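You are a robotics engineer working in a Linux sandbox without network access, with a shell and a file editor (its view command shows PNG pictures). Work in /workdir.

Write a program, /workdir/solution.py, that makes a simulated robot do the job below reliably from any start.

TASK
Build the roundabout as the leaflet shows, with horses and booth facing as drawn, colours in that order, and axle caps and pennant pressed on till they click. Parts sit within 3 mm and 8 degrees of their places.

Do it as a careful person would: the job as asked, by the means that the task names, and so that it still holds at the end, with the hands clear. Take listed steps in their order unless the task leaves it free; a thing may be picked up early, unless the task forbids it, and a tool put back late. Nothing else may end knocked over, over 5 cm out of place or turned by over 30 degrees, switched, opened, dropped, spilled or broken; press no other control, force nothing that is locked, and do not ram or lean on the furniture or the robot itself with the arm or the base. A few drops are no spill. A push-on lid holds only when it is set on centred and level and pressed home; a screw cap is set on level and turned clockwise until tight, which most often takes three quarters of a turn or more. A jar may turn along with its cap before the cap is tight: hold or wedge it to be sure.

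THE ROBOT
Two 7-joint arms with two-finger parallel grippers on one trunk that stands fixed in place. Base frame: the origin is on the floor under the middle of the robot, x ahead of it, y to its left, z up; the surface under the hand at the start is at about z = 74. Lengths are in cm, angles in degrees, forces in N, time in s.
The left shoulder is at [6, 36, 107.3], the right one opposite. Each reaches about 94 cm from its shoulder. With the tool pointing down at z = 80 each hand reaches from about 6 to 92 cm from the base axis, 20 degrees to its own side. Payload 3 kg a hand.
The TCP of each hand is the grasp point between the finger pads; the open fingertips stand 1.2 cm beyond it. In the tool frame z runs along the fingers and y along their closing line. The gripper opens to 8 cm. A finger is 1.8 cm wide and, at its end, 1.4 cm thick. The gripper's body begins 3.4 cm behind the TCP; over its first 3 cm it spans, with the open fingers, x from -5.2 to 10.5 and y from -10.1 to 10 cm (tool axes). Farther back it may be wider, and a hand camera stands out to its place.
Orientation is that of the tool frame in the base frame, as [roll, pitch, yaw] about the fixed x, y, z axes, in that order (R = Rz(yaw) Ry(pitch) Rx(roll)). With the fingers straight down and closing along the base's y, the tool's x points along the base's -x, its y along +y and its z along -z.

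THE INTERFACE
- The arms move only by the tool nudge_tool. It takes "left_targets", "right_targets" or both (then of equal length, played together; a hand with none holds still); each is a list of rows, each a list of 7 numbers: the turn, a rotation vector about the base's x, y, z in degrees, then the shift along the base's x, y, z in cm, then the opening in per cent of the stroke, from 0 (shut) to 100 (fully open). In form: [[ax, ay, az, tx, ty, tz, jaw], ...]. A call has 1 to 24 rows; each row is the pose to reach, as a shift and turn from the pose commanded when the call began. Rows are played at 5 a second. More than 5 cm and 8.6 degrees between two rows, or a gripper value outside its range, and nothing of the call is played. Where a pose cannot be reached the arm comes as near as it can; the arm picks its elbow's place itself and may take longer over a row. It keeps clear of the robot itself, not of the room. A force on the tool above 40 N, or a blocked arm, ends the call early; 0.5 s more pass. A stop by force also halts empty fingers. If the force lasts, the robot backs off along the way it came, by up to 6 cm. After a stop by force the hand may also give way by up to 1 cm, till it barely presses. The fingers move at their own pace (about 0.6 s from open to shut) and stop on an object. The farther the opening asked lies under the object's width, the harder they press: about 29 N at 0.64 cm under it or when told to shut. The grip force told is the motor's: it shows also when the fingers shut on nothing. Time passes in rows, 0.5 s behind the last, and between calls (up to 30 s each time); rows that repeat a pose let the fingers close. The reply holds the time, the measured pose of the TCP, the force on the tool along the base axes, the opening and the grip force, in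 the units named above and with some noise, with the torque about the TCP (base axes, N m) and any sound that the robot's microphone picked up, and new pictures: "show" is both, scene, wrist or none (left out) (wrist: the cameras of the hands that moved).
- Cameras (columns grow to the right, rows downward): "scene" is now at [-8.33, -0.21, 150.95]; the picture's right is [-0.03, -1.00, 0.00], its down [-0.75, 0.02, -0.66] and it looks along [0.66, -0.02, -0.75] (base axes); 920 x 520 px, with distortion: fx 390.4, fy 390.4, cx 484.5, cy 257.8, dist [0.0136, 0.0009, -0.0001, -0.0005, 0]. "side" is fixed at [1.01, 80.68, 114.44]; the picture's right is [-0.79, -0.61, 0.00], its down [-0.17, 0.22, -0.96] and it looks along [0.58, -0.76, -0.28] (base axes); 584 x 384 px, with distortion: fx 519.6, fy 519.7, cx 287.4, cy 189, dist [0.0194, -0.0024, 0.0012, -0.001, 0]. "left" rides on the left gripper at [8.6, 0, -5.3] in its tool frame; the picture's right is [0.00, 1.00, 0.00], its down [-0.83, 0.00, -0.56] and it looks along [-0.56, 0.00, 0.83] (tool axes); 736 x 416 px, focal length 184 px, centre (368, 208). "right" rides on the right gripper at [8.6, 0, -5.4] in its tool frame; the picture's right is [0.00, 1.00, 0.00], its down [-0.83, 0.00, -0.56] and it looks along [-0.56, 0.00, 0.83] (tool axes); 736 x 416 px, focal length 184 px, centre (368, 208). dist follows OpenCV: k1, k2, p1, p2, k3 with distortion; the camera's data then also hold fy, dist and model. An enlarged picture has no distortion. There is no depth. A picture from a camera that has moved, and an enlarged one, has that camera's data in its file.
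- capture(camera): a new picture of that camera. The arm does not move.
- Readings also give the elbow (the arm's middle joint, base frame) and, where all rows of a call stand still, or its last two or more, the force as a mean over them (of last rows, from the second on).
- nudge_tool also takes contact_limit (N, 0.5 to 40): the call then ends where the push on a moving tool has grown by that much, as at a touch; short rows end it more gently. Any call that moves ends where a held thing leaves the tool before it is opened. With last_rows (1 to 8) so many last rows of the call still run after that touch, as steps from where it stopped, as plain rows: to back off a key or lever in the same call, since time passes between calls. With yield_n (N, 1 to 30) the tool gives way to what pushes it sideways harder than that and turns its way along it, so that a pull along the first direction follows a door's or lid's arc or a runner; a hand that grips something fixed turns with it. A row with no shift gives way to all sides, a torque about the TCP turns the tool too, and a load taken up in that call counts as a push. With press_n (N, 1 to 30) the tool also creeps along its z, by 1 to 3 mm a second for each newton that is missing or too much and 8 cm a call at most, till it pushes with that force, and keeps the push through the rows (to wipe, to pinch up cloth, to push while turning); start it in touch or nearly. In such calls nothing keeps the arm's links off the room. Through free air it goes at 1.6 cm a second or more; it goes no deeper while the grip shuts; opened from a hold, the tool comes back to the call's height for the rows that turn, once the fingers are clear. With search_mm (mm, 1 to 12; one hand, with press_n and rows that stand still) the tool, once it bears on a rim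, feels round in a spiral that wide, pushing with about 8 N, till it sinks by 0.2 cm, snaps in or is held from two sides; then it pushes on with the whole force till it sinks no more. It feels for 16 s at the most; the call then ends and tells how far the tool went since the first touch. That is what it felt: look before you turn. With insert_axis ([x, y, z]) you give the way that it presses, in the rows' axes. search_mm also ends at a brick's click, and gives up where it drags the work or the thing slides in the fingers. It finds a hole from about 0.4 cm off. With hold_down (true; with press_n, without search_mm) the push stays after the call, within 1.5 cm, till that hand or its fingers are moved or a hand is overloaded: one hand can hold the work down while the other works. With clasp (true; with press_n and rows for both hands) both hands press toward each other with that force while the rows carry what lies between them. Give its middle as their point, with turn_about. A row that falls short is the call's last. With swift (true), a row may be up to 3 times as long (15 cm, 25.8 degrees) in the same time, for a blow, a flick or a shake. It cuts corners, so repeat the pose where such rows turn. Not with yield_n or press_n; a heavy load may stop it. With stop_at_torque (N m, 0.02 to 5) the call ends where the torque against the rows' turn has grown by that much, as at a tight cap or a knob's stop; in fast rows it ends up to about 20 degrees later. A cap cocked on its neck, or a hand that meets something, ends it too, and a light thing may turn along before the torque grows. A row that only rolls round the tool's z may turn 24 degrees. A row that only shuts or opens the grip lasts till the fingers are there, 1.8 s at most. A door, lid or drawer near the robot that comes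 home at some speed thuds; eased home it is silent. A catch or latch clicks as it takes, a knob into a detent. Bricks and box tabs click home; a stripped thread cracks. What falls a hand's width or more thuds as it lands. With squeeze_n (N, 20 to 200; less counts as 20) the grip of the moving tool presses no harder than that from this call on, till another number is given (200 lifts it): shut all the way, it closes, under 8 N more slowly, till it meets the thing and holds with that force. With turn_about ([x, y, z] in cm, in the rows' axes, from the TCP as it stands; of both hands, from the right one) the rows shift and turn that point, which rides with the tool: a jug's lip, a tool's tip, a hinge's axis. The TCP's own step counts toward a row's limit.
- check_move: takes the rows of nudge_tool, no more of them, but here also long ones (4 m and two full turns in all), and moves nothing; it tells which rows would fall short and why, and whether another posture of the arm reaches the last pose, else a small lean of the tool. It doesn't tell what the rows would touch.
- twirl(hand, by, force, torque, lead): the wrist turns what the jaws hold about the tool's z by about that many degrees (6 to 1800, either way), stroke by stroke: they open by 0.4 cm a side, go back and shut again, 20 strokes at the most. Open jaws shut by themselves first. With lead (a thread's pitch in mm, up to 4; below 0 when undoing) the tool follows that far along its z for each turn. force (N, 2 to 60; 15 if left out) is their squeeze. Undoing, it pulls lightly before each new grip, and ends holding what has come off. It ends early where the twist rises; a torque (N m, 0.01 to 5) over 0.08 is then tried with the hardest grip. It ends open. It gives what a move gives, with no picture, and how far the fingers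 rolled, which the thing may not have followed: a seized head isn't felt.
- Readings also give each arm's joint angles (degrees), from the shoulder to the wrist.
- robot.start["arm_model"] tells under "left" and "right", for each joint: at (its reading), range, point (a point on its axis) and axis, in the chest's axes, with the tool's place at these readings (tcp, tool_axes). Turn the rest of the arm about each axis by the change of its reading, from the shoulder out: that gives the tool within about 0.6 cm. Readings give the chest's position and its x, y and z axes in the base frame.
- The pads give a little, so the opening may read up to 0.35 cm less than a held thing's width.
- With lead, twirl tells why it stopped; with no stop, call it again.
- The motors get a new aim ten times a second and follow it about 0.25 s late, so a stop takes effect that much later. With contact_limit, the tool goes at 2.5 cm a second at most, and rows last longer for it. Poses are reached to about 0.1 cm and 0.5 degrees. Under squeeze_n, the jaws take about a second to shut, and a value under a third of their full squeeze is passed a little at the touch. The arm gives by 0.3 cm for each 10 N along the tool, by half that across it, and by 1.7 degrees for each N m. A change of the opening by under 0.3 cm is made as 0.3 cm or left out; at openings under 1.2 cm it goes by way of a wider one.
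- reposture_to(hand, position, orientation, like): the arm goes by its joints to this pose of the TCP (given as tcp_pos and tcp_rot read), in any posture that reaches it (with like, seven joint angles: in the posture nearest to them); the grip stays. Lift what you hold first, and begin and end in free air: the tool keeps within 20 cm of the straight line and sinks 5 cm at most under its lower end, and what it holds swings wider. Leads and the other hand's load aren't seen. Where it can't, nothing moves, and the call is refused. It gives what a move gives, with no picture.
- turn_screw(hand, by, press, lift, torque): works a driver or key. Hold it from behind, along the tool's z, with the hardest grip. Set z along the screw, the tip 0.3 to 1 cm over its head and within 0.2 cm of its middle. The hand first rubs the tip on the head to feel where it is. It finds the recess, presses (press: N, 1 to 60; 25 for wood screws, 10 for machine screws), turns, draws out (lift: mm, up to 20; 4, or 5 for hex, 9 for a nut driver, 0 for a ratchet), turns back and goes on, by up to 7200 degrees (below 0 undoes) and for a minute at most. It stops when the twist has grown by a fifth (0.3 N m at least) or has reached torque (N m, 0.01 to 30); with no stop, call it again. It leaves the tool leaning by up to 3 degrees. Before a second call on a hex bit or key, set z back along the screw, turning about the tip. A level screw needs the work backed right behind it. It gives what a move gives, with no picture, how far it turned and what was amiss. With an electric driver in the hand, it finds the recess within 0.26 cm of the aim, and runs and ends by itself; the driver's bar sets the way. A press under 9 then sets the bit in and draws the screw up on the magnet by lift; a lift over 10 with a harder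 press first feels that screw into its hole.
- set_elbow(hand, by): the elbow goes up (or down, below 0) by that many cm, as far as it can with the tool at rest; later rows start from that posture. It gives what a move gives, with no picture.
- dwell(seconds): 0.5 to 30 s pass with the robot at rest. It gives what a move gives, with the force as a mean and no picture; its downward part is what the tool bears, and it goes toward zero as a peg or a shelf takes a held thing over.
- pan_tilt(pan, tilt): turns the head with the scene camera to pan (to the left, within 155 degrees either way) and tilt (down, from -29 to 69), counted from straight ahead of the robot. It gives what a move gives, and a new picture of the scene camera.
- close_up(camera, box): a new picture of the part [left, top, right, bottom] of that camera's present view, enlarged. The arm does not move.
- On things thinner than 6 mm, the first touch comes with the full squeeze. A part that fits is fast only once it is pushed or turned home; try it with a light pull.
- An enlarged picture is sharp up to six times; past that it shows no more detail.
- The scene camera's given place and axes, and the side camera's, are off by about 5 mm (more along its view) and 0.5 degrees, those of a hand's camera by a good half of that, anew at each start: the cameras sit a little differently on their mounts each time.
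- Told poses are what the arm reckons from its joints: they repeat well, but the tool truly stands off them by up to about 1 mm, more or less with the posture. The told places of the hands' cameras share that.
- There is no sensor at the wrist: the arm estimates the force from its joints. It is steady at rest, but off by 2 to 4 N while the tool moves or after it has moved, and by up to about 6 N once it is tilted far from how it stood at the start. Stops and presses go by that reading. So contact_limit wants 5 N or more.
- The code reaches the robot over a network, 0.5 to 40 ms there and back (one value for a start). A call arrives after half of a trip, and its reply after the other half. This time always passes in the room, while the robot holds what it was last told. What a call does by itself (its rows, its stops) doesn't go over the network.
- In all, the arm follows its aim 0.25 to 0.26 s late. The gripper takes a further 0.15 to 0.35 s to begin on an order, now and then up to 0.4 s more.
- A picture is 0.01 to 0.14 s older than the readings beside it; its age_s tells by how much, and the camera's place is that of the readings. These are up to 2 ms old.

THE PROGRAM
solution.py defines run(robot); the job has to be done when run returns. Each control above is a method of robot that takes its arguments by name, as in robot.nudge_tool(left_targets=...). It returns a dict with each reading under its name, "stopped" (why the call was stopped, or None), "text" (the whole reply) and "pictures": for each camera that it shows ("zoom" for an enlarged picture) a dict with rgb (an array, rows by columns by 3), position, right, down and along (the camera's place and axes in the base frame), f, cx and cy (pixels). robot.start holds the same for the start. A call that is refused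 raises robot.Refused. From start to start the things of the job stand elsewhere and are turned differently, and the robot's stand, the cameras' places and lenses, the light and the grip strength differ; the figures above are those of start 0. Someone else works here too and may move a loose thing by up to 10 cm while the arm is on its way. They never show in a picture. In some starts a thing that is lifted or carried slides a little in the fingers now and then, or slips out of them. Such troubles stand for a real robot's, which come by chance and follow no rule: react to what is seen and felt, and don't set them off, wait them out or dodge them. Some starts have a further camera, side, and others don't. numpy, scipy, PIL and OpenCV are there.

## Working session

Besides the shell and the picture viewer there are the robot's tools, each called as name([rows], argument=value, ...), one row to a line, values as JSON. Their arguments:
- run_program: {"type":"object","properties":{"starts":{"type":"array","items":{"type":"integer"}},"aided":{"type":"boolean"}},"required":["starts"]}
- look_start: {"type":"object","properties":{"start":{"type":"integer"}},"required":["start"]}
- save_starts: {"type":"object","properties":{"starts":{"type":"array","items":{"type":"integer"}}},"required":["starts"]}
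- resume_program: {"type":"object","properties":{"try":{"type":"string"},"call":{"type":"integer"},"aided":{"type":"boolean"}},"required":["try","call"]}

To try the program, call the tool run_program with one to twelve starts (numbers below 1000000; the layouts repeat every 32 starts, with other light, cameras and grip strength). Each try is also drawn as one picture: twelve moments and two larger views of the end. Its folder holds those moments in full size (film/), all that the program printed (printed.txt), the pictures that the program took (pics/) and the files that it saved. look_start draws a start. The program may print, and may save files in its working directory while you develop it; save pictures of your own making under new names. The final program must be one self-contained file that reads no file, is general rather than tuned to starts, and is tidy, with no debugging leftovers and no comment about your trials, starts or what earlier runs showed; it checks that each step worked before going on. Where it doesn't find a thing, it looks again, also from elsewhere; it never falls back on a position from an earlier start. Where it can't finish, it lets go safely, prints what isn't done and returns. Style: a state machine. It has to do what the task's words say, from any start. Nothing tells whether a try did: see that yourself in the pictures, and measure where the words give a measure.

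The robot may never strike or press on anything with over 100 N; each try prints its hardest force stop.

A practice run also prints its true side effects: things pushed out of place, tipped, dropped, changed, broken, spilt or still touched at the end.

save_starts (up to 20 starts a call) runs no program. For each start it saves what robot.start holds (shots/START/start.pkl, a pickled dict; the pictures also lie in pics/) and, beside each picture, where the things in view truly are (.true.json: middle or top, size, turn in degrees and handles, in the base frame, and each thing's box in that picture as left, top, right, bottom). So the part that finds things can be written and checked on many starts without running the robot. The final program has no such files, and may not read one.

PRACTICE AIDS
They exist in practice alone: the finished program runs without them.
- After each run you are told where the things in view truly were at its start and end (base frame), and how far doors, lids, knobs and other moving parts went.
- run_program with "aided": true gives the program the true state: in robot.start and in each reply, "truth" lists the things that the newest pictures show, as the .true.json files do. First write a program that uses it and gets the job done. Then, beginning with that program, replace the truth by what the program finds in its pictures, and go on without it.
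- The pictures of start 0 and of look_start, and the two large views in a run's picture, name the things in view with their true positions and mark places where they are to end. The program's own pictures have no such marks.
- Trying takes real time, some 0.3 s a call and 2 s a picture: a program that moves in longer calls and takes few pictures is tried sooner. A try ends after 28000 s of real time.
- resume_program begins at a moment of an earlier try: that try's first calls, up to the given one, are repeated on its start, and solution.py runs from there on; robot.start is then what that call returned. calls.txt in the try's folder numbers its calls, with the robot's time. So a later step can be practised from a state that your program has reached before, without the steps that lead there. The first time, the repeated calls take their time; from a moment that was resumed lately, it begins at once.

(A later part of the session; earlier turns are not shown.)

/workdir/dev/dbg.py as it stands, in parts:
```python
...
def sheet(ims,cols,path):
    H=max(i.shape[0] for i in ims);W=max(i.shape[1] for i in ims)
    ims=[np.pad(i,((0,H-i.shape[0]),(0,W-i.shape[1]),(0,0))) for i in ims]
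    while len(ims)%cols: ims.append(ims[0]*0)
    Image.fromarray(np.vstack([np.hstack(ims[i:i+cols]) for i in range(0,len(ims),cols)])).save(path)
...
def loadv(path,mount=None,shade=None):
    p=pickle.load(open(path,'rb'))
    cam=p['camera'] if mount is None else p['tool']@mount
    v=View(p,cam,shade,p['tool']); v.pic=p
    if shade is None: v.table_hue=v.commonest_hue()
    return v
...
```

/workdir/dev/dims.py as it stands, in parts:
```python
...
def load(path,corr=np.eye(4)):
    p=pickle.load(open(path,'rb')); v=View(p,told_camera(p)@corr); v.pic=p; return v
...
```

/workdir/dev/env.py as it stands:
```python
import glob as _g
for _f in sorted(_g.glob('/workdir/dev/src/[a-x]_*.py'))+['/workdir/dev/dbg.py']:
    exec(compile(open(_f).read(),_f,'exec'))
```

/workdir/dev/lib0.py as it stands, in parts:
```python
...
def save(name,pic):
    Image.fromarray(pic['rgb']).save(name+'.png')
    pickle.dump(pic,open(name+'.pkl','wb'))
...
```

```bash
cd /workdir; cat dev/src/c_fit.py; cat dev/src/e_find.py
```

```text
# ---------------------------------------------------------------------------------------------
# Pictures, and fitting meshes to their edges
# ---------------------------------------------------------------------------------------------

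def told_camera(picture):
    axes = np.column_stack([picture["right"], picture["down"], picture["along"]])
    return pose(Rotation.from_matrix(axes).as_matrix(), picture["position"])


# Each colour is a stretch, and a width round it, in the plane of log(red / green) and
# log(blue / green) that has the table's hue at zero.
HUES = {RED: ((0.5, -0.07), (1.6, -0.16), 0.14), TEAL: ((-0.26, -0.01), (-1.0, -0.03), 0.11),
        GOLD: ((0.18, -0.52), (0.3, -1.4), 0.15), PURPLE: ((0.17, 0.15), (0.36, 0.42), 0.09),
        CREAM: ((0.09, -0.16), (0.11, -0.24), 0.09), GREY: ((0.0, 0.0), (0.04, -0.03), 0.08)}
DIRECTIONS = 8
EDGE_SLOPE = 0.04
EDGE_TRUST = 0.1


class View:
    """A picture with the pose of its camera and the table's hue as that camera sees it."""

    def __init__(self, picture, camera, table_hue=None, tool=None):
        self.rgb, self.camera, self.table_hue, self.tool = picture["rgb"], camera, table_hue, tool
        self.focal, self.centre = picture["f"], np.array([picture["cx"], picture["cy"]]) - 0.5
        self.size = np.array(self.rgb.shape[1::-1])
        self.screens, self.smaller = [], {}

    def shades(self):
        return np.log(cv2.GaussianBlur(self.rgb.astype(np.float32), (0, 0), 0.8) + 16)

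    def hues(self):
        return self.shades[..., ::2] - self.shades[..., 1:2]

    def commonest_hue(self):
        hues = self.hues[::3, ::3].reshape(-1, 2)
        hue = np.median(hues, axis=0)
        for width in (0.1, 0.05, 0.03, 0.03):
            hue = np.average(hues, axis=0, weights=1 / (1 + (length(hues - hue) / width) ** 4))
        return hue

    def colours(self):
        """For each colour, how much each pixel looks like it."""
        chroma = self.hues - np.float32(self.table_hue)
        likeness = []
        for colour in range(len(HUES)):
            start, end, width = (np.float32(entry) for entry in HUES[colour])
            share = np.clip((chroma - start) @ (end - start) / length(end - start) ** 2, 0, 1)
            miss = length(chroma - start - share[..., None] * (end - start))
            likeness.append(1 / (1 + (miss / width) ** 4))
        return np.array(likeness)

    def features(self):
        """The colours, and after them how clear an edge there is across each direction."""
        gx, gy = (cv2.Sobel(self.shades, -1, *order, scale=1 / 8) for order in ((1, 0), (0, 1)))
        slopes = [length(gx * np.float32(np.cos(a)) + gy * np.float32(np.sin(a)))
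                  for a in np.arange(DIRECTIONS) * np.pi / DIRECTIONS]
        edges = [cv2.GaussianBlur(np.maximum(slope - other, 0) / (slope + EDGE_SLOPE), (0, 0), 0.7)
                 for slope, other in zip(slopes, np.roll(slopes, DIRECTIONS // 2, axis=0))]
        return np.concatenate([self.colours, edges])

    def scale(self, point):
        """Pixels to the centimetre at a point."""
        return self.focal / max(carry(inverse(self.camera), point)[2], 1.0)

    def reduced(self, factor):
        """The same view with fewer pixels."""
        divisor = int(1 / factor + 0.35)
        if divisor < 2:
            return self
        if divisor not in self.smaller:
            rgb = cv2.resize(self.rgb, None, fx=1 / divisor, fy=1 / divisor, interpolation=cv2.INTER_AREA)
            cx, cy = (self.centre + 0.5) / divisor
            self.smaller[divisor] = View(dict(rgb=rgb, f=self.focal / divisor, cx=cx, cy=cy), None, self.table_hue)
        small = self.smaller[divisor]
        small.camera, small.screens = self.camera, self.screens
        return small

    def pixels(self, local):
        return self.centre + self.focal * local[..., :2] / np.maximum(local[..., 2:], 1e-3)

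    def project(self, points):
        return self.pixels(carry(inverse(self.camera), points))

    def rays(self, pixels):
        flat = (np.asarray(pixels, float) - self.centre) / self.focal
        return np.concatenate([flat, np.ones_like(flat[..., :1])], axis=-1)

    def on_level(self, pixels, height):
        """Where the rays through these pixels meet a level plane."""
        rays = self.rays(pixels) @ self.camera[:3, :3].T
        return self.camera[:3, 3] + rays * (height - self.camera[2, 3]) / rays[..., 2:]

    def shows(self, pixels, margin=0.0):
        return ((pixels >= margin) & (pixels <= self.size - 1 - margin)).all(-1)

    def screen(self, mesh, where):
        """Notes a thing that hides what lies behind it."""
        self.screens.append(carry(inverse(self.camera) @ where, mesh.triangles))


def sample(image, pixels):
    pixels = pixels.astype(np.float32)
    return cv2.remap(image, pixels[..., 0], pixels[..., 1], cv2.INTER_LINEAR,
                     borderMode=cv2.BORDER_REPLICATE)


@dataclass
class Contour:
    """Points on the visible edges of a mesh, and where the picture has an edge next to each."""
    edge: np.ndarray
    fraction: np.ndarray
    points: np.ndarray
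    pixels: np.ndarray
    across: np.ndarray
    weight: np.ndarray
    offset: np.ndarray = None
    strength: np.ndarray = None


def contour(mesh, local, view, spacing=6.0):
    """The visible edges of a mesh whose pose is given in the camera's frame."""
    eye = inverse(local)[:3, 3]
    first, second = (((eye - mesh.starts) * normals).sum(1) > 0 for normals in mesh.normals)
    edges = np.flatnonzero((first != second) | (mesh.sharp & first))
    spans = view.pixels(carry(local, mesh.ends[edges])) - view.pixels(carry(local, mesh.starts[edges]))
    shares = np.minimum(length(spans) / spacing, 80)
    counts = np.where(shares > 0.15, np.ceil(shares), 0).astype(int)
    index = np.repeat(np.arange(len(edges)), counts)
    fraction = (np.arange(len(index)) - (np.cumsum(counts) - counts)[index] + 0.5) / counts[index]
    edge = edges[index]
    points = mesh.starts[edge] + (mesh.ends[edge] - mesh.starts[edge]) * fraction[:, None]
    rays = carry(local, points)
    pixels = view.pixels(rays)
    seen = np.flatnonzero(view.shows(pixels, 3) & (rays[:, 2] > 1))
    depth, _ = cast(np.concatenate([carry(local, mesh.triangles), *view.screens]), rays[seen])
    seen = seen[(1 - depth) * length(rays[seen]) < 0.04]
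    across = unit(spans[index] @ np.array([[0.0, 1.0], [-1.0, 0.0]]))
    weight = shares[index] / counts[index]
    return Contour(edge[seen], fraction[seen], points[seen], pixels[seen], across[seen], weight[seen])


def find_edges(line, view, reach):
    """Looks across the contour, so many pixels either way, for the nearest clear edge."""
    if not len(line.points):
        line.offset = line.strength = np.zeros(0)
        return line
    steps = np.arange(-np.ceil(reach) - 3, np.ceil(reach) + 4)
    along = line.across @ np.array([[0.0, 1.0], [-1.0, 0.0]])
    track = line.pixels[:, None] + line.across[:, None] * steps[:, None]
    profile = sum(sample(view.shades, track + side * along[:, None]) for side in (-1.5, 0, 1.5)) / 3
    slope = length(profile[:, 2:] - profile[:, :-2]) / 2
    before, here, after = slope[:, :-2], slope[:, 1:-1], slope[:, 2:]
    steps = steps[2:-2]
    clear = here / (here + EDGE_SLOPE)
    merit = clear * (here >= before) * (here >= after) * np.exp(-0.5 * (steps / reach) ** 2)
    rows, best = np.arange(len(merit)), merit.argmax(1)
    before, here, after = before[rows, best], here[rows, best], after[rows, best]
    line.offset = steps[best] + np.clip((after - before) / (2 * (2 * here - before - after) + 1e-9), -1, 1)
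    line.strength = np.clip((here / EDGE_SLOPE - 0.25) * 2, 0, 1) * (merit[rows, best] > 0)
    return line


def align(tracks, spread, reaches, start=None, spacing=6.0):
    """Finds the parameters that lay meshes on the edges of their pictures.

    A track is (mesh, view, place), where place(parameters) is the mesh's pose in the view's
    camera frame. The parameters are expected within their spread of zero."""
    spread = np.asarray(spread, float)
    values = np.zeros(len(spread)) if start is None else np.array(start, float)
    free = np.flatnonzero(spread > 0)
    for reach in reaches:
        lines = [find_edges(contour(mesh, place(values), view, spacing), view, reach)
                 for mesh, view, place in tracks]

        def misses(trial):
            return np.concatenate([
                ((view.pixels(carry(place(trial), line.points)) - line.pixels) * line.across).sum(1)
                - line.offset for (_, view, place), line in zip(tracks, lines)])

        miss = misses(values)
        probes = np.diag(spread * 1e-3)[free]
        slopes = np.column_stack([(misses(values + probe) - miss) * 1e3 for probe in probes])
        trust = np.concatenate([line.weight * line.strength for line in lines]) * EDGE_TRUST
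        step = np.zeros(len(free))
        for scale in np.geomspace(reach, max(reach / 4, 0.7), 6):
            weight = trust / (1 + ((miss + slopes @ step) / scale) ** 2) ** 2
            step = np.linalg.solve((slopes.T * weight) @ slopes + np.eye(len(free)),
                                   -(slopes.T * weight) @ miss - values[free] / spread[free])
        values[free] += step * spread[free]
    return values


def support(mesh, where, view, spacing=5.0):
    """The share of a mesh's visible edges that the picture bears out."""
    line = find_edges(contour(mesh, inverse(view.camera) @ where, view, spacing), view, 2.0)
    close = np.exp(-0.5 * (line.offset / 1.3) ** 2)
    return (line.weight * line.strength * close).sum() / (line.weight.sum() + 3)


def refine(mesh, guess, views, spread, error, spacing=6.0):
    """Fits a pose that is off by some error (cm), within a spread of three shifts and turns."""
    scale = max(view.scale(guess[:3, 3]) for view in views)
    reaches = np.geomspace(np.clip(error * scale, 3, 40), 2, 5)
    tracks = [(mesh, view, lambda step, back=inverse(view.camera): back @ nudged(guess, step))
              for view in views]
    return nudged(guess, align(tracks, spread, reaches, spacing=spacing))


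def surface(mesh, local, view, count=250):
    """Pixels spread over the visible surface of a mesh, and the colours that they should have."""
    corners = view.pixels(carry(local, mesh.vertices))
    low, high = np.clip(corners.min(0), 0, view.size - 1), np.clip(corners.max(0), 0, view.size - 1)
    step = max(np.sqrt(np.prod(high - low) / count), 1.0)
    pixels = np.stack(np.meshgrid(*(np.arange(a + step / 2, b, step) for a, b in zip(low, high))), -1)
    pixels = pixels.reshape(-1, 2)
    _, which = cast(np.concatenate([carry(local, mesh.triangles), *view.screens]), view.rays(pixels))
    own = (which >= 0) & (which < len(mesh.triangles))
    return pixels[own], mesh.colours[which[own]]


def colour_match(mesh, where, view):
    """The share of a mesh's visible surface that has the right colour in the picture."""
    pixels, colours = surface(mesh, inverse(view.camera) @ where, view)
    columns, rows = np.round(pixels).astype(int).T
    return view.colours[colours, rows, columns].sum() / (len(colours) + 2)


def search(mesh, guess, view, reach):
    """Slides a mesh level over the picture by up to a reach (cm): the best score and its pose."""
    local = inverse(view.camera) @ guess
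    line = contour(mesh, local, view, 3.0)
    pixels, colours = surface(mesh, local, view)
    directions = np.round(np.radians(heading(line.across.T)) / np.pi * DIRECTIONS).astype(int)
    channels = np.concatenate([colours, len(HUES) + directions % DIRECTIONS])
    weights = np.concatenate([np.full(len(colours), 0.4 / (len(colours) + 2)),
                              line.weight / (line.weight.sum() + 3)])
    spots = np.round(np.concatenate([pixels, line.pixels])).astype(int)
    middle = carry(guess, mesh.middle)
    span = int(np.ceil(reach * view.scale(middle)))
    scores = np.zeros((2 * span + 1, 2 * span + 1), np.float32)
    for channel, weight, (x, y) in zip(channels, weights.astype(np.float32), spots):
        left, top = max(x - span, 0), max(y - span, 0)
        window = view.features[channel, top:y + span + 1, left:x + span + 1]
        left, top = left - x + span, top - y + span
        scores[top:top + window.shape[0], left:left + window.shape[1]] += weight * window
    best = np.array(np.unravel_index(scores.argmax(), scores.shape))[::-1] - span
    return scores.max(), shift(*(view.on_level(view.project(middle) + best, middle[2]) - middle)) @ guess


# ---------------------------------------------------------------------------------------------
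# Finding parts
# ---------------------------------------------------------------------------------------------

SEARCH_SCALE = 13.0     # pixels to the centimetre at which a search is made
SURE, LIKELY = 0.68, 0.55
UPRIGHT_SPREAD = (0.3, 0.3, 0.03, 0.0, 0.0, 8.0)
LYING_SPREAD = (0.3, 0.3, 0.05, 4.0, 4.0, 8.0)


@dataclass(eq=False)
class Thing:
    kind: Kind
    pose: np.ndarray
    score: float = 1.0

    @property
    def middle(self):
        return carry(self.pose, self.kind.mesh.middle)


def likeness(mesh, where, view):
    """How well the picture bears out a mesh at a pose, from 0 to 1."""
    small = view.reduced(24.0 / view.scale(carry(where, mesh.middle)))
    return 0.65 * support(mesh, where, small, 3.0) + 0.35 * colour_match(mesh, where, small)


def settle(kind, guesses, view, reach):
    """The part that fits the picture best within a reach (cm) of one of the guessed poses."""
    small = view.reduced(SEARCH_SCALE / view.scale(carry(guesses[0], kind.mesh.middle)))
    found = sorted((search(kind.mesh, guess, small, reach) for guess in guesses), key=lambda hit: -hit[0])
    things = []
    for score, where in found[:3]:
        if score > 0.85 * found[0][0]:
            spread = np.array(UPRIGHT_SPREAD if tilt(where) < 5 else LYING_SPREAD)
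            where = refine(kind.mesh, where, [small], spread, 0.25, 3.0)
            if small is not view:
                where = refine(kind.mesh, where, [view], spread * (1, 1, 0.3, 1, 1, 1), 0.06)
            things.append(Thing(kind, where, likeness(kind.mesh, where, view)))
    return max(things, key=lambda thing: thing.score, default=Thing(kind, guesses[0], 0.0))


def spins(kind, rest):
    """The turns about the vertical at which a part at rest looks different."""
    period = kind.period if tilt(rest) % 179 < 5 else 360
    return np.arange(0, period or 1, 20 if kind.mesh.radius < 3 else period / 8)


def blobs(view, colour):
    """The middles and sizes (pixels) of the patches of a colour; of grey, the dark spots."""
    if colour == GREY:
        light = view.shades[..., 1]
        mask = (cv2.morphologyEx(light, cv2.MORPH_BLACKHAT, np.ones((15, 15))) > 0.25)
        mask &= view.colours[GREY] > 0.4
    else:
        mask = view.colours[colour] > 0.5
        mask = cv2.morphologyEx(mask.astype(np.uint8), cv2.MORPH_CLOSE, np.ones((3, 3)))
    _, _, stats, middles = cv2.connectedComponentsWithStats(mask.astype(np.uint8))
    return [(middle, area) for middle, area in zip(middles[1:], stats[1:, cv2.CC_STAT_AREA]) if area >= 8]


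def silhouette(view, items):
    """The pixels that meshes at their poses cover."""
    mask = np.zeros(view.rgb.shape[:2], np.uint8)
    for mesh, where in items:
        local = carry(inverse(view.camera) @ where, mesh.triangles)
        for corners in view.pixels(local[(local[..., 2] > 0.5).all(1)]):
            cv2.fillConvexPoly(mask, np.round(corners).astype(np.int32), 1)
    return mask


def guesses_at(kind, rests, view, pixel, area, level):
    """The poses that would give a patch of the part's colour of about that size there."""
    guesses = []
    for rest in rests:
        rest = shift(*-carry(rest, kind.mesh.middle) * (1, 1, 0)) @ rest
        spot = view.on_level(pixel, level + carry(rest, kind.mesh.middle)[2])
        across = np.sqrt(area) / view.scale(spot)
        if kind.patch_size[0] <= across <= kind.patch_size[1]:
            guesses += [shift(*spot[:2], level) @ turn(Z, spin) @ rest for spin in spins(kind, rest)]
    return guesses


def detect(view, wanted, level, ignored):
    """The parts of the wanted kinds (a list, with repeats) on a level top, but for ignored pixels."""
    patches = {colour: blobs(view, colour) for colour in {kind.colour for kind in wanted}}
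    sure, tried = [], []
    for rests in (slice(0, 1), slice(1, None)):
        for kind in dict.fromkeys(wanted):
            if wanted.count(kind) > sum(thing.kind is kind for thing in sure):
                for pixel, area in patches[kind.colour]:
                    guesses = guesses_at(kind, kind.rests[rests], view, pixel, area, level)
                    if guesses and not ignored[int(pixel[1]), int(pixel[0])]:
                        tried.append(settle(kind, guesses, view, 0.7 + 0.25 * kind.mesh.radius))
        sure = [thing for thing in best_of(tried, wanted) if thing.score > SURE]
        ignored = ignored | silhouette(view, [(thing.kind.mesh, thing.pose) for thing in sure])
    return best_of(tried, wanted)


def best_of(things, wanted):
    """The likeliest things that don't stand in each other's place, no more than are wanted."""
    chosen = []
    for thing in sorted(things, key=lambda thing: -thing.score):
        room = wanted.count(thing.kind) > sum(other.kind is thing.kind for other in chosen)
        if thing.score > LIKELY and room and not any(overlap(thing, other) for other in chosen):
            chosen.append(thing)
    return chosen


def overlap(one, other):
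    radii = sorted(thing.kind.mesh.radius for thing in (one, other))
    return length((one.middle - other.middle)[:2]) < 0.7 * radii[1]


def find_base(view):
    """The base's pose from the largest purple patch in a picture, and how well it fits."""
    patches = blobs(view, PURPLE)
    if not patches:
        return None, 0.0
    level = TABLE_HEIGHT + PLATE_HEIGHT
    middle = view.on_level(max(patches, key=lambda patch: patch[1])[0], level)
    guesses = [shift(*middle) @ turn(Z, yaw) @ shift(*-BASE.middle[:2]) for yaw in range(0, 360, 5)]
    small = view.reduced(0.6 * SEARCH_SCALE / view.scale(middle))
    where = max((search(BASE, guess, small, 1.5) for guess in guesses), key=lambda hit: hit[0])[1]
    return fit_base([where, where @ shift(*BASE.middle[:2]) @ turn(Z, 180) @ shift(*-BASE.middle[:2])], view, 1.0)


def fit_base(guesses, view, reach):
    """The base's pose in the frame that the view's camera is believed in, and how well it fits."""
    small = view.reduced(SEARCH_SCALE / view.scale(guesses[0][:3, 3]))
    fits = []
    for guess in guesses:
        where = max((search(BASE, shift(z=rise) @ guess, small, reach) for rise in (-0.6, 0, 0.6)),
                    key=lambda hit: hit[0])[1]
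        where = refine(BASE, where, [small], (0.3, 0.3, 0.4, 0.7, 0.7, 2.0), 0.3)
        where = refine(BASE, where, [view], (0.3, 0.3, 0.3, 0.5, 0.5, 1.0), 0.1)
        fits.append((where, support(BASE, where, view)))
    return max(fits, key=lambda fit: fit[1])
```

```bash
cd /workdir; cat dev/dbg.py; cat dev/t6.py; cat dev/t13.py; cat dev/x_collect.py; ls runs; ls runs/011_start3; cat runs/011_start3/calls.txt | head -40
```

```text
import pickle,glob,os,sys,time,json
from PIL import Image
np.set_printoptions(precision=3,suppress=True,linewidth=170)
def overlay(view,items,scale=1,gain=1.5,flip=True,crop=None):
    im=np.clip(view.rgb.astype(np.float32)*gain,0,255).astype(np.uint8)
    im=cv2.resize(im,None,fx=scale,fy=scale,interpolation=cv2.INTER_CUBIC)
    for mesh,T in items:
        l=contour(mesh,inverse(view.camera)@T,view,4/scale)
        for p in (l.pixels+.5)*scale-.5:
            x,y=int(round(p[0])),int(round(p[1]))
            im[y:y+1,x:x+1]=(0,255,0)
    if crop is not None:
        im=im[:,max(0,im.shape[1]//2-crop*scale//2):im.shape[1]//2+crop*scale//2]
    return np.ascontiguousarray(im[::-1,::-1] if flip else im)
def sheet(ims,cols,path):
    H=max(i.shape[0] for i in ims);W=max(i.shape[1] for i in ims)
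    ims=[np.pad(i,((0,H-i.shape[0]),(0,W-i.shape[1]),(0,0))) for i in ims]
    while len(ims)%cols: ims.append(ims[0]*0)
    Image.fromarray(np.vstack([np.hstack(ims[i:i+cols]) for i in range(0,len(ims),cols)])).save(path)
def label(im,t):
    cv2.putText(im,t,(4,14),0,.45,(255,255,0),1); return im
def loadv(path,mount=None,shade=None):
    p=pickle.load(open(path,'rb'))
    cam=p['camera'] if mount is None else p['tool']@mount
    v=View(p,cam,shade,p['tool']); v.pic=p
    if shade is None: v.table_hue=v.commonest_hue()
    return v
NAMES={'idler gear':IDLER,'red crank wheel':CRANK,'roundabout deck':DECK,'purple striped drum':PURPLE_DRUM,'red striped drum':RED_DRUM,'striped canopy':CANOPY,'thrust collar':COLLAR,'large gear':GEAR,'pay booth':BOOTH,'red horse':RED_HORSE,'teal horse':TEAL_HORSE,'yellow horse':YELLOW_HORSE,'axle cap':CAP}
ALL=[BOOTH,COLLAR,GEAR,IDLER,CRANK,CAP,CAP,DECK,RED_HORSE,RED_HORSE,TEAL_HORSE,TEAL_HORSE,YELLOW_HORSE,YELLOW_HORSE,PURPLE_DRUM,RED_DRUM,CANOPY,PENNANT]
def truth(s):
    out={}
    for f in glob.glob(f'/workdir/shots/{s%32}/**/*.true.json',recursive=True):
        d=json.load(open(f))
        for t in (d if isinstance(d,list) else d.get('things',d)): out[t['name'],tuple(t['centre'])]=t
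    return list(out.values())
from dims import *
import t2
from scipy.optimize import least_squares
dims=dict(t2.dims,hm=13.0,hi=2.8,hc=2.8,xc=8.6,xb=8.3,rp=.2,hp=.9,tp=.19,rpt=.1,ta=.17,rs=.49)
BASE=t2.build(**dims)
def calib(s,side,show=False):
    R=f'../runs/009_start{s}/'
    hue=loadv(R+f'survey_{side}0.pkl').table_hue
    V=[loadv(R+f'cal_{side}{i}.pkl',None,hue) for i in range(4)]
    c=[float(x) for x in open(R+'printed.txt').readline().split('[')[1].split(']')[0].split()]
    B0=shift(c[0],c[1]+1.7,76.0)@turn(Z,-90); Ts=[]
    for v in V:
        t=time.time(); r=v.reduced(12/v.scale(B0[:3,3])); sc,T=max((search(BASE,shift(z=h)@B0,r,2.5) for h in(-.6,0,.6)),key=lambda a:a[0]); t1=time.time()-t
        T=refine(BASE,T,[r],[.3,.3,.3,.7,.7,1],.3);T=refine(BASE,T,[v],[.3,.3,.3,.5,.5,1],.1); Ts.append(T)
        if show: print(round(sc,2),difference(B0,T),support(BASE,T,v).round(2),colour_match(BASE,T,v).round(2),round(t1,2),round(time.time()-t,2))
    B0=nudged(B0,np.r_[np.mean([difference(B0,T)[:2] for T in Ts],0),0,0,0,0])
    def place(i,v): return lambda x: inverse(shift(*x[12+3*i:15+3*i])@v.camera@nudged(np.eye(4),x[:6]))@nudged(B0,x[6:12])
    spread=np.r_[[.4]*3,[.5]*3,1,1,.02,.05,.05,2,[.02]*12]
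    def res(x): return np.concatenate([difference(place(i,v)(x),inverse(v.camera)@Ts[i])/np.r_[[.005]*3,[.05]*3] for i,v in enumerate(V)]+[x/spread])
    x=least_squares(res,np.zeros(24)).x
    x=align([(BASE,v,place(i,v)) for i,v in enumerate(V)],spread,[3,2,2],start=x)
    mount=V[0].pic['told_mount']@nudged(np.eye(4),x[:6]); B=nudged(B0,x[6:12])
    print(s,side,'mount',mount[:3,3],x[3:6],'base',B[:3,3],x[9:12],'off',x[12:].round(2),[support(BASE,v.camera@place(i,v)(x),v).round(2).item() for i,v in enumerate(V)])
    return mount,B,hue
if __name__=='__main__':
    out={}
    for s in(0,1,2,18):
        for side in('left','right'): out[s,side]=calib(s,side,s==0)
    pickle.dump(out,open('cal9.pkl','wb'))
from env import *
for s in map(int,sys.argv[1:]):
    t=time.time(); v=loadv(f'../runs/011_start{s}/scene.pkl'); B,sc=find_base(v); print(s,'base',B[:3,3],difference(turn(Z,-90),B)[3:],round(sc,2),round(time.time()-t,1))
    B1=shift(*B[:2,3],76)@turn(Z,heading(B[:,0])); 
    sp=np.r_[[.5]*3,[.5]*3]; cam=v.camera
    Bt=shift(round((B[0,3]-64.7)/5)*5+64.7,round((B[1,3]-8)/5)*5+8,76)@turn(Z,-90)
    x=align([(BASE,v,lambda x:inverse(nudged(cam,x))@Bt)],sp,[3,2,2],start=difference(cam,Bt@inverse(B)@cam)); v.camera=nudged(cam,x); print(x)
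    ign=silhouette(v,[(BASE,Bt)])
    rows=v.project(np.array([[Bt[0,3]+17,0,74.]]))[0,1]; 
    th=detect(v,ALL,74,ign); print('t',round(time.time()-t,1),len(th))
    T=truth(s); out=[]
    for h in th:
        c=[t for t in T if NAMES[t['name']] is h.kind]
        if c:
            q=min(c,key=lambda t:length(np.array(t['centre'][:2])-h.middle[:2])); e=length(np.array(q['centre'][:2])-h.middle[:2]); ey=wrapped(heading(h.pose[:,0])-q['yaw'],h.kind.period or 1)
        else: e=ey=0
        out.append(f'{h.kind.name} {h.score:.2f} e{e:.1f}/{ey:.0f}'+(f' tilt{tilt(h.pose):.0f}' if tilt(h.pose)>5 else ''))
    print('; '.join(out))
    Image.fromarray(overlay(v,[(h.kind.mesh,h.pose) for h in th],gain=1.2,flip=False)).save('s1.png')

import pickle
def keep(name,v,arm=None):
    d=dict(rgb=v.rgb,f=v.focal,cx=v.centre[0]+.5,cy=v.centre[1]+.5,camera=v.camera,tool=v.tool)
    if arm: d.update(opening=arm.opening,side=arm.side,joints=arm.joints,told_mount=arm.told_mount)
    pickle.dump(d,open(name+'.pkl','wb'))
def run(robot):
    L,R=Arm(robot,'left'),Arm(robot,'right')
    park={L:hand_pose((40,37,122)),R:hand_pose((40,-37,122))}
    for A in(L,R): A.move(park[A])
    v=scene_view(robot); keep('scene',v)
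    m=(v.colours[PURPLE]>.5).astype(np.uint8)
    n,lab,st,cen=cv2.connectedComponentsWithStats(cv2.morphologyEx(m,cv2.MORPH_OPEN,np.ones((3,3))))
    k=1+st[1:,4].argmax(); c=v.on_level(cen[k],76.0)
    w=View(robot.capture(camera='scene')['pictures']['scene'],v.camera)
    keep('leaflet',View(robot.close_up(camera='scene',box=zoom_box(w,[c+(18,-22,-2),c+(18,22,-2),c+(32,0,22)],1))['pictures']['zoom'],v.camera))
    for A in(L,R):
        b=A.kinematics.bearing(c); corners=[c+(dx,dy,0) for dx in(-6,6) for dy in(-9,9)]
        A.move(hand_pose(c*(1,1,0)+(-15,park[A][1,3]/2,104),b))
        for i,(dy,lean) in enumerate(((-75,0),(0,18),(75,0),(0,-18))):
            at=c+8*unit((A.kinematics.shoulder-c)*(1,1,0)); at[2]=94
            A.move(hand_pose(at,b+dy,lean),rest=2)
            keep(f'cal_{A.side}{i}',A.look(corners,0.5),A)
        keep(f'wide_{A.side}',A.look(),A)
        A.move(hand_pose(c*(1,1,0)+(-15,park[A][1,3]/2,104),b),park[A])
003_start0
004_start0
005_start0
006_start0
007_start0
008_start0
009_start0
009_start1
009_start18
009_start2
010_start0
011_start20
011_start3
011_start4
011_start5
011_start6
011_start7
cal_left0.pkl
cal_left1.pkl
cal_left2.pkl
cal_left3.pkl
cal_right0.pkl
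cal_right1.pkl
cal_right2.pkl
cal_right3.pkl
calls.txt
film
film.png
leaflet.pkl
pics
printed.txt
scene.pkl
solution.py
wide_left.pkl
wide_right.pkl
1 2.2 s nudge_tool
2 4.3 s nudge_tool
3 5.4 s pan_tilt
4 5.4 s close_up
5 5.5 s close_up
6 5.5 s close_up
7 5.6 s close_up
8 5.7 s close_up
9 5.7 s close_up
10 6.2 s capture
11 6.3 s close_up
12 8.2 s nudge_tool
13 11.2 s nudge_tool
14 11.2 s close_up
15 14.1 s nudge_tool
16 14.2 s close_up
17 17.1 s nudge_tool
18 17.1 s close_up
19 20.1 s nudge_tool
20 20.1 s close_up
21 20.1 s capture
22 23.2 s nudge_tool
23 25.6 s nudge_tool
24 28.5 s nudge_tool
25 28.5 s close_up
26 31.5 s nudge_tool
27 31.5 s close_up
28 34.5 s nudge_tool
29 34.5 s close_up
30 37.4 s nudge_tool
31 37.5 s close_up
32 37.5 s capture
33 41.0 s nudge_tool
```

View /workdir/start0/pics/000_scene.png

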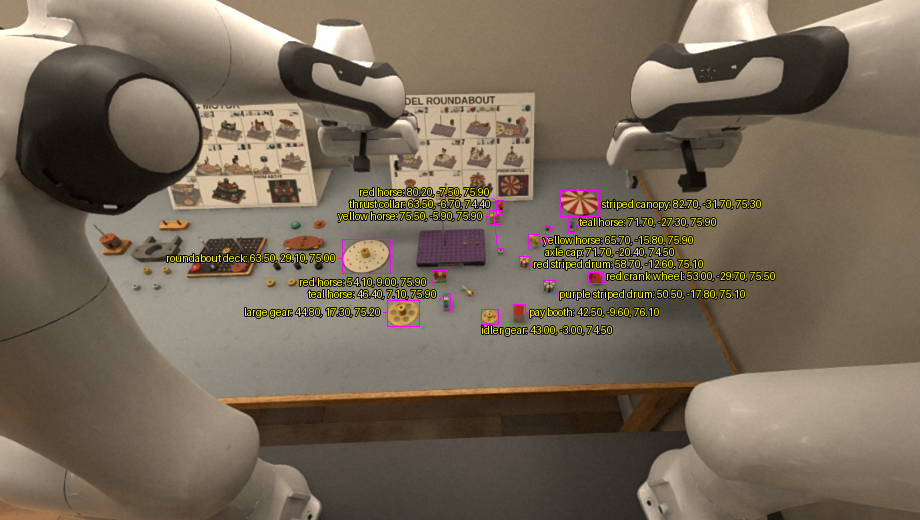

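```bash
cd /workdir/dev; cat > t16.py <<'EOF'
from env import *
p=pickle.load(open('../runs/011_start3/leaflet.pkl','rb')); im=np.clip(p['rgb']*1.2,0,255).astype(np.uint8)
Image.fromarray(cv2.resize(im,None,fx=1.7,fy=1.7,interpolation=cv2.INTER_CUBIC)).save('s1.png')
ims=[]
for s in (4,6):
    v=loadv(f'../runs/011_start{s}/scene.pkl'); ims.append(v.rgb)
sheet(ims,1,'s2.png')
EOF
python t16.py; ls ../runs/003_start0 ../runs/004_start0 ../runs/005_start0 ../runs/003_start0/pics | head -80
```

```text
../runs/003_start0:
calls.txt
film
film.png
leaf_hand.pkl
leaf_hand.png
leaf_hand0.pkl
leaf_hand0.png
leaf_hand1.pkl
leaf_hand1.png
leaf_hand2.pkl
leaf_hand2.png
leaf_scene.pkl
leaf_scene.png
pics
printed.txt
solution.py

../runs/003_start0/pics:
000_left.json
000_left.png
000_right.json
000_right.png
000_scene.json
000_scene.png
000_side.json
000_side.png
002_zoom.json
002_zoom.png
003_right.json
003_right.png
005_zoom.json
005_zoom.png
006_zoom.json
006_zoom.png
007_zoom.json
007_zoom.png

../runs/004_start0:
calls.txt
film
film.png
panel1.pkl
panel1.png
panel10.pkl
panel10.png
panel11.pkl
panel11.png
panel12.pkl
panel12.png
panel2.pkl
panel2.png
panel3.pkl
panel3.png
panel4.pkl
panel4.png
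panel5.pkl
panel5.png
panel6.pkl
panel6.png
panel7.pkl
panel7.png
panel8.pkl
panel8.png
panel9.pkl
panel9.png
pics
printed.txt
solution.py

../runs/005_start0:
calls.txt
film
film.png
panel1.pkl
panel1.png
panel10.pkl
panel10.png
panel11.pkl
panel11.png
```

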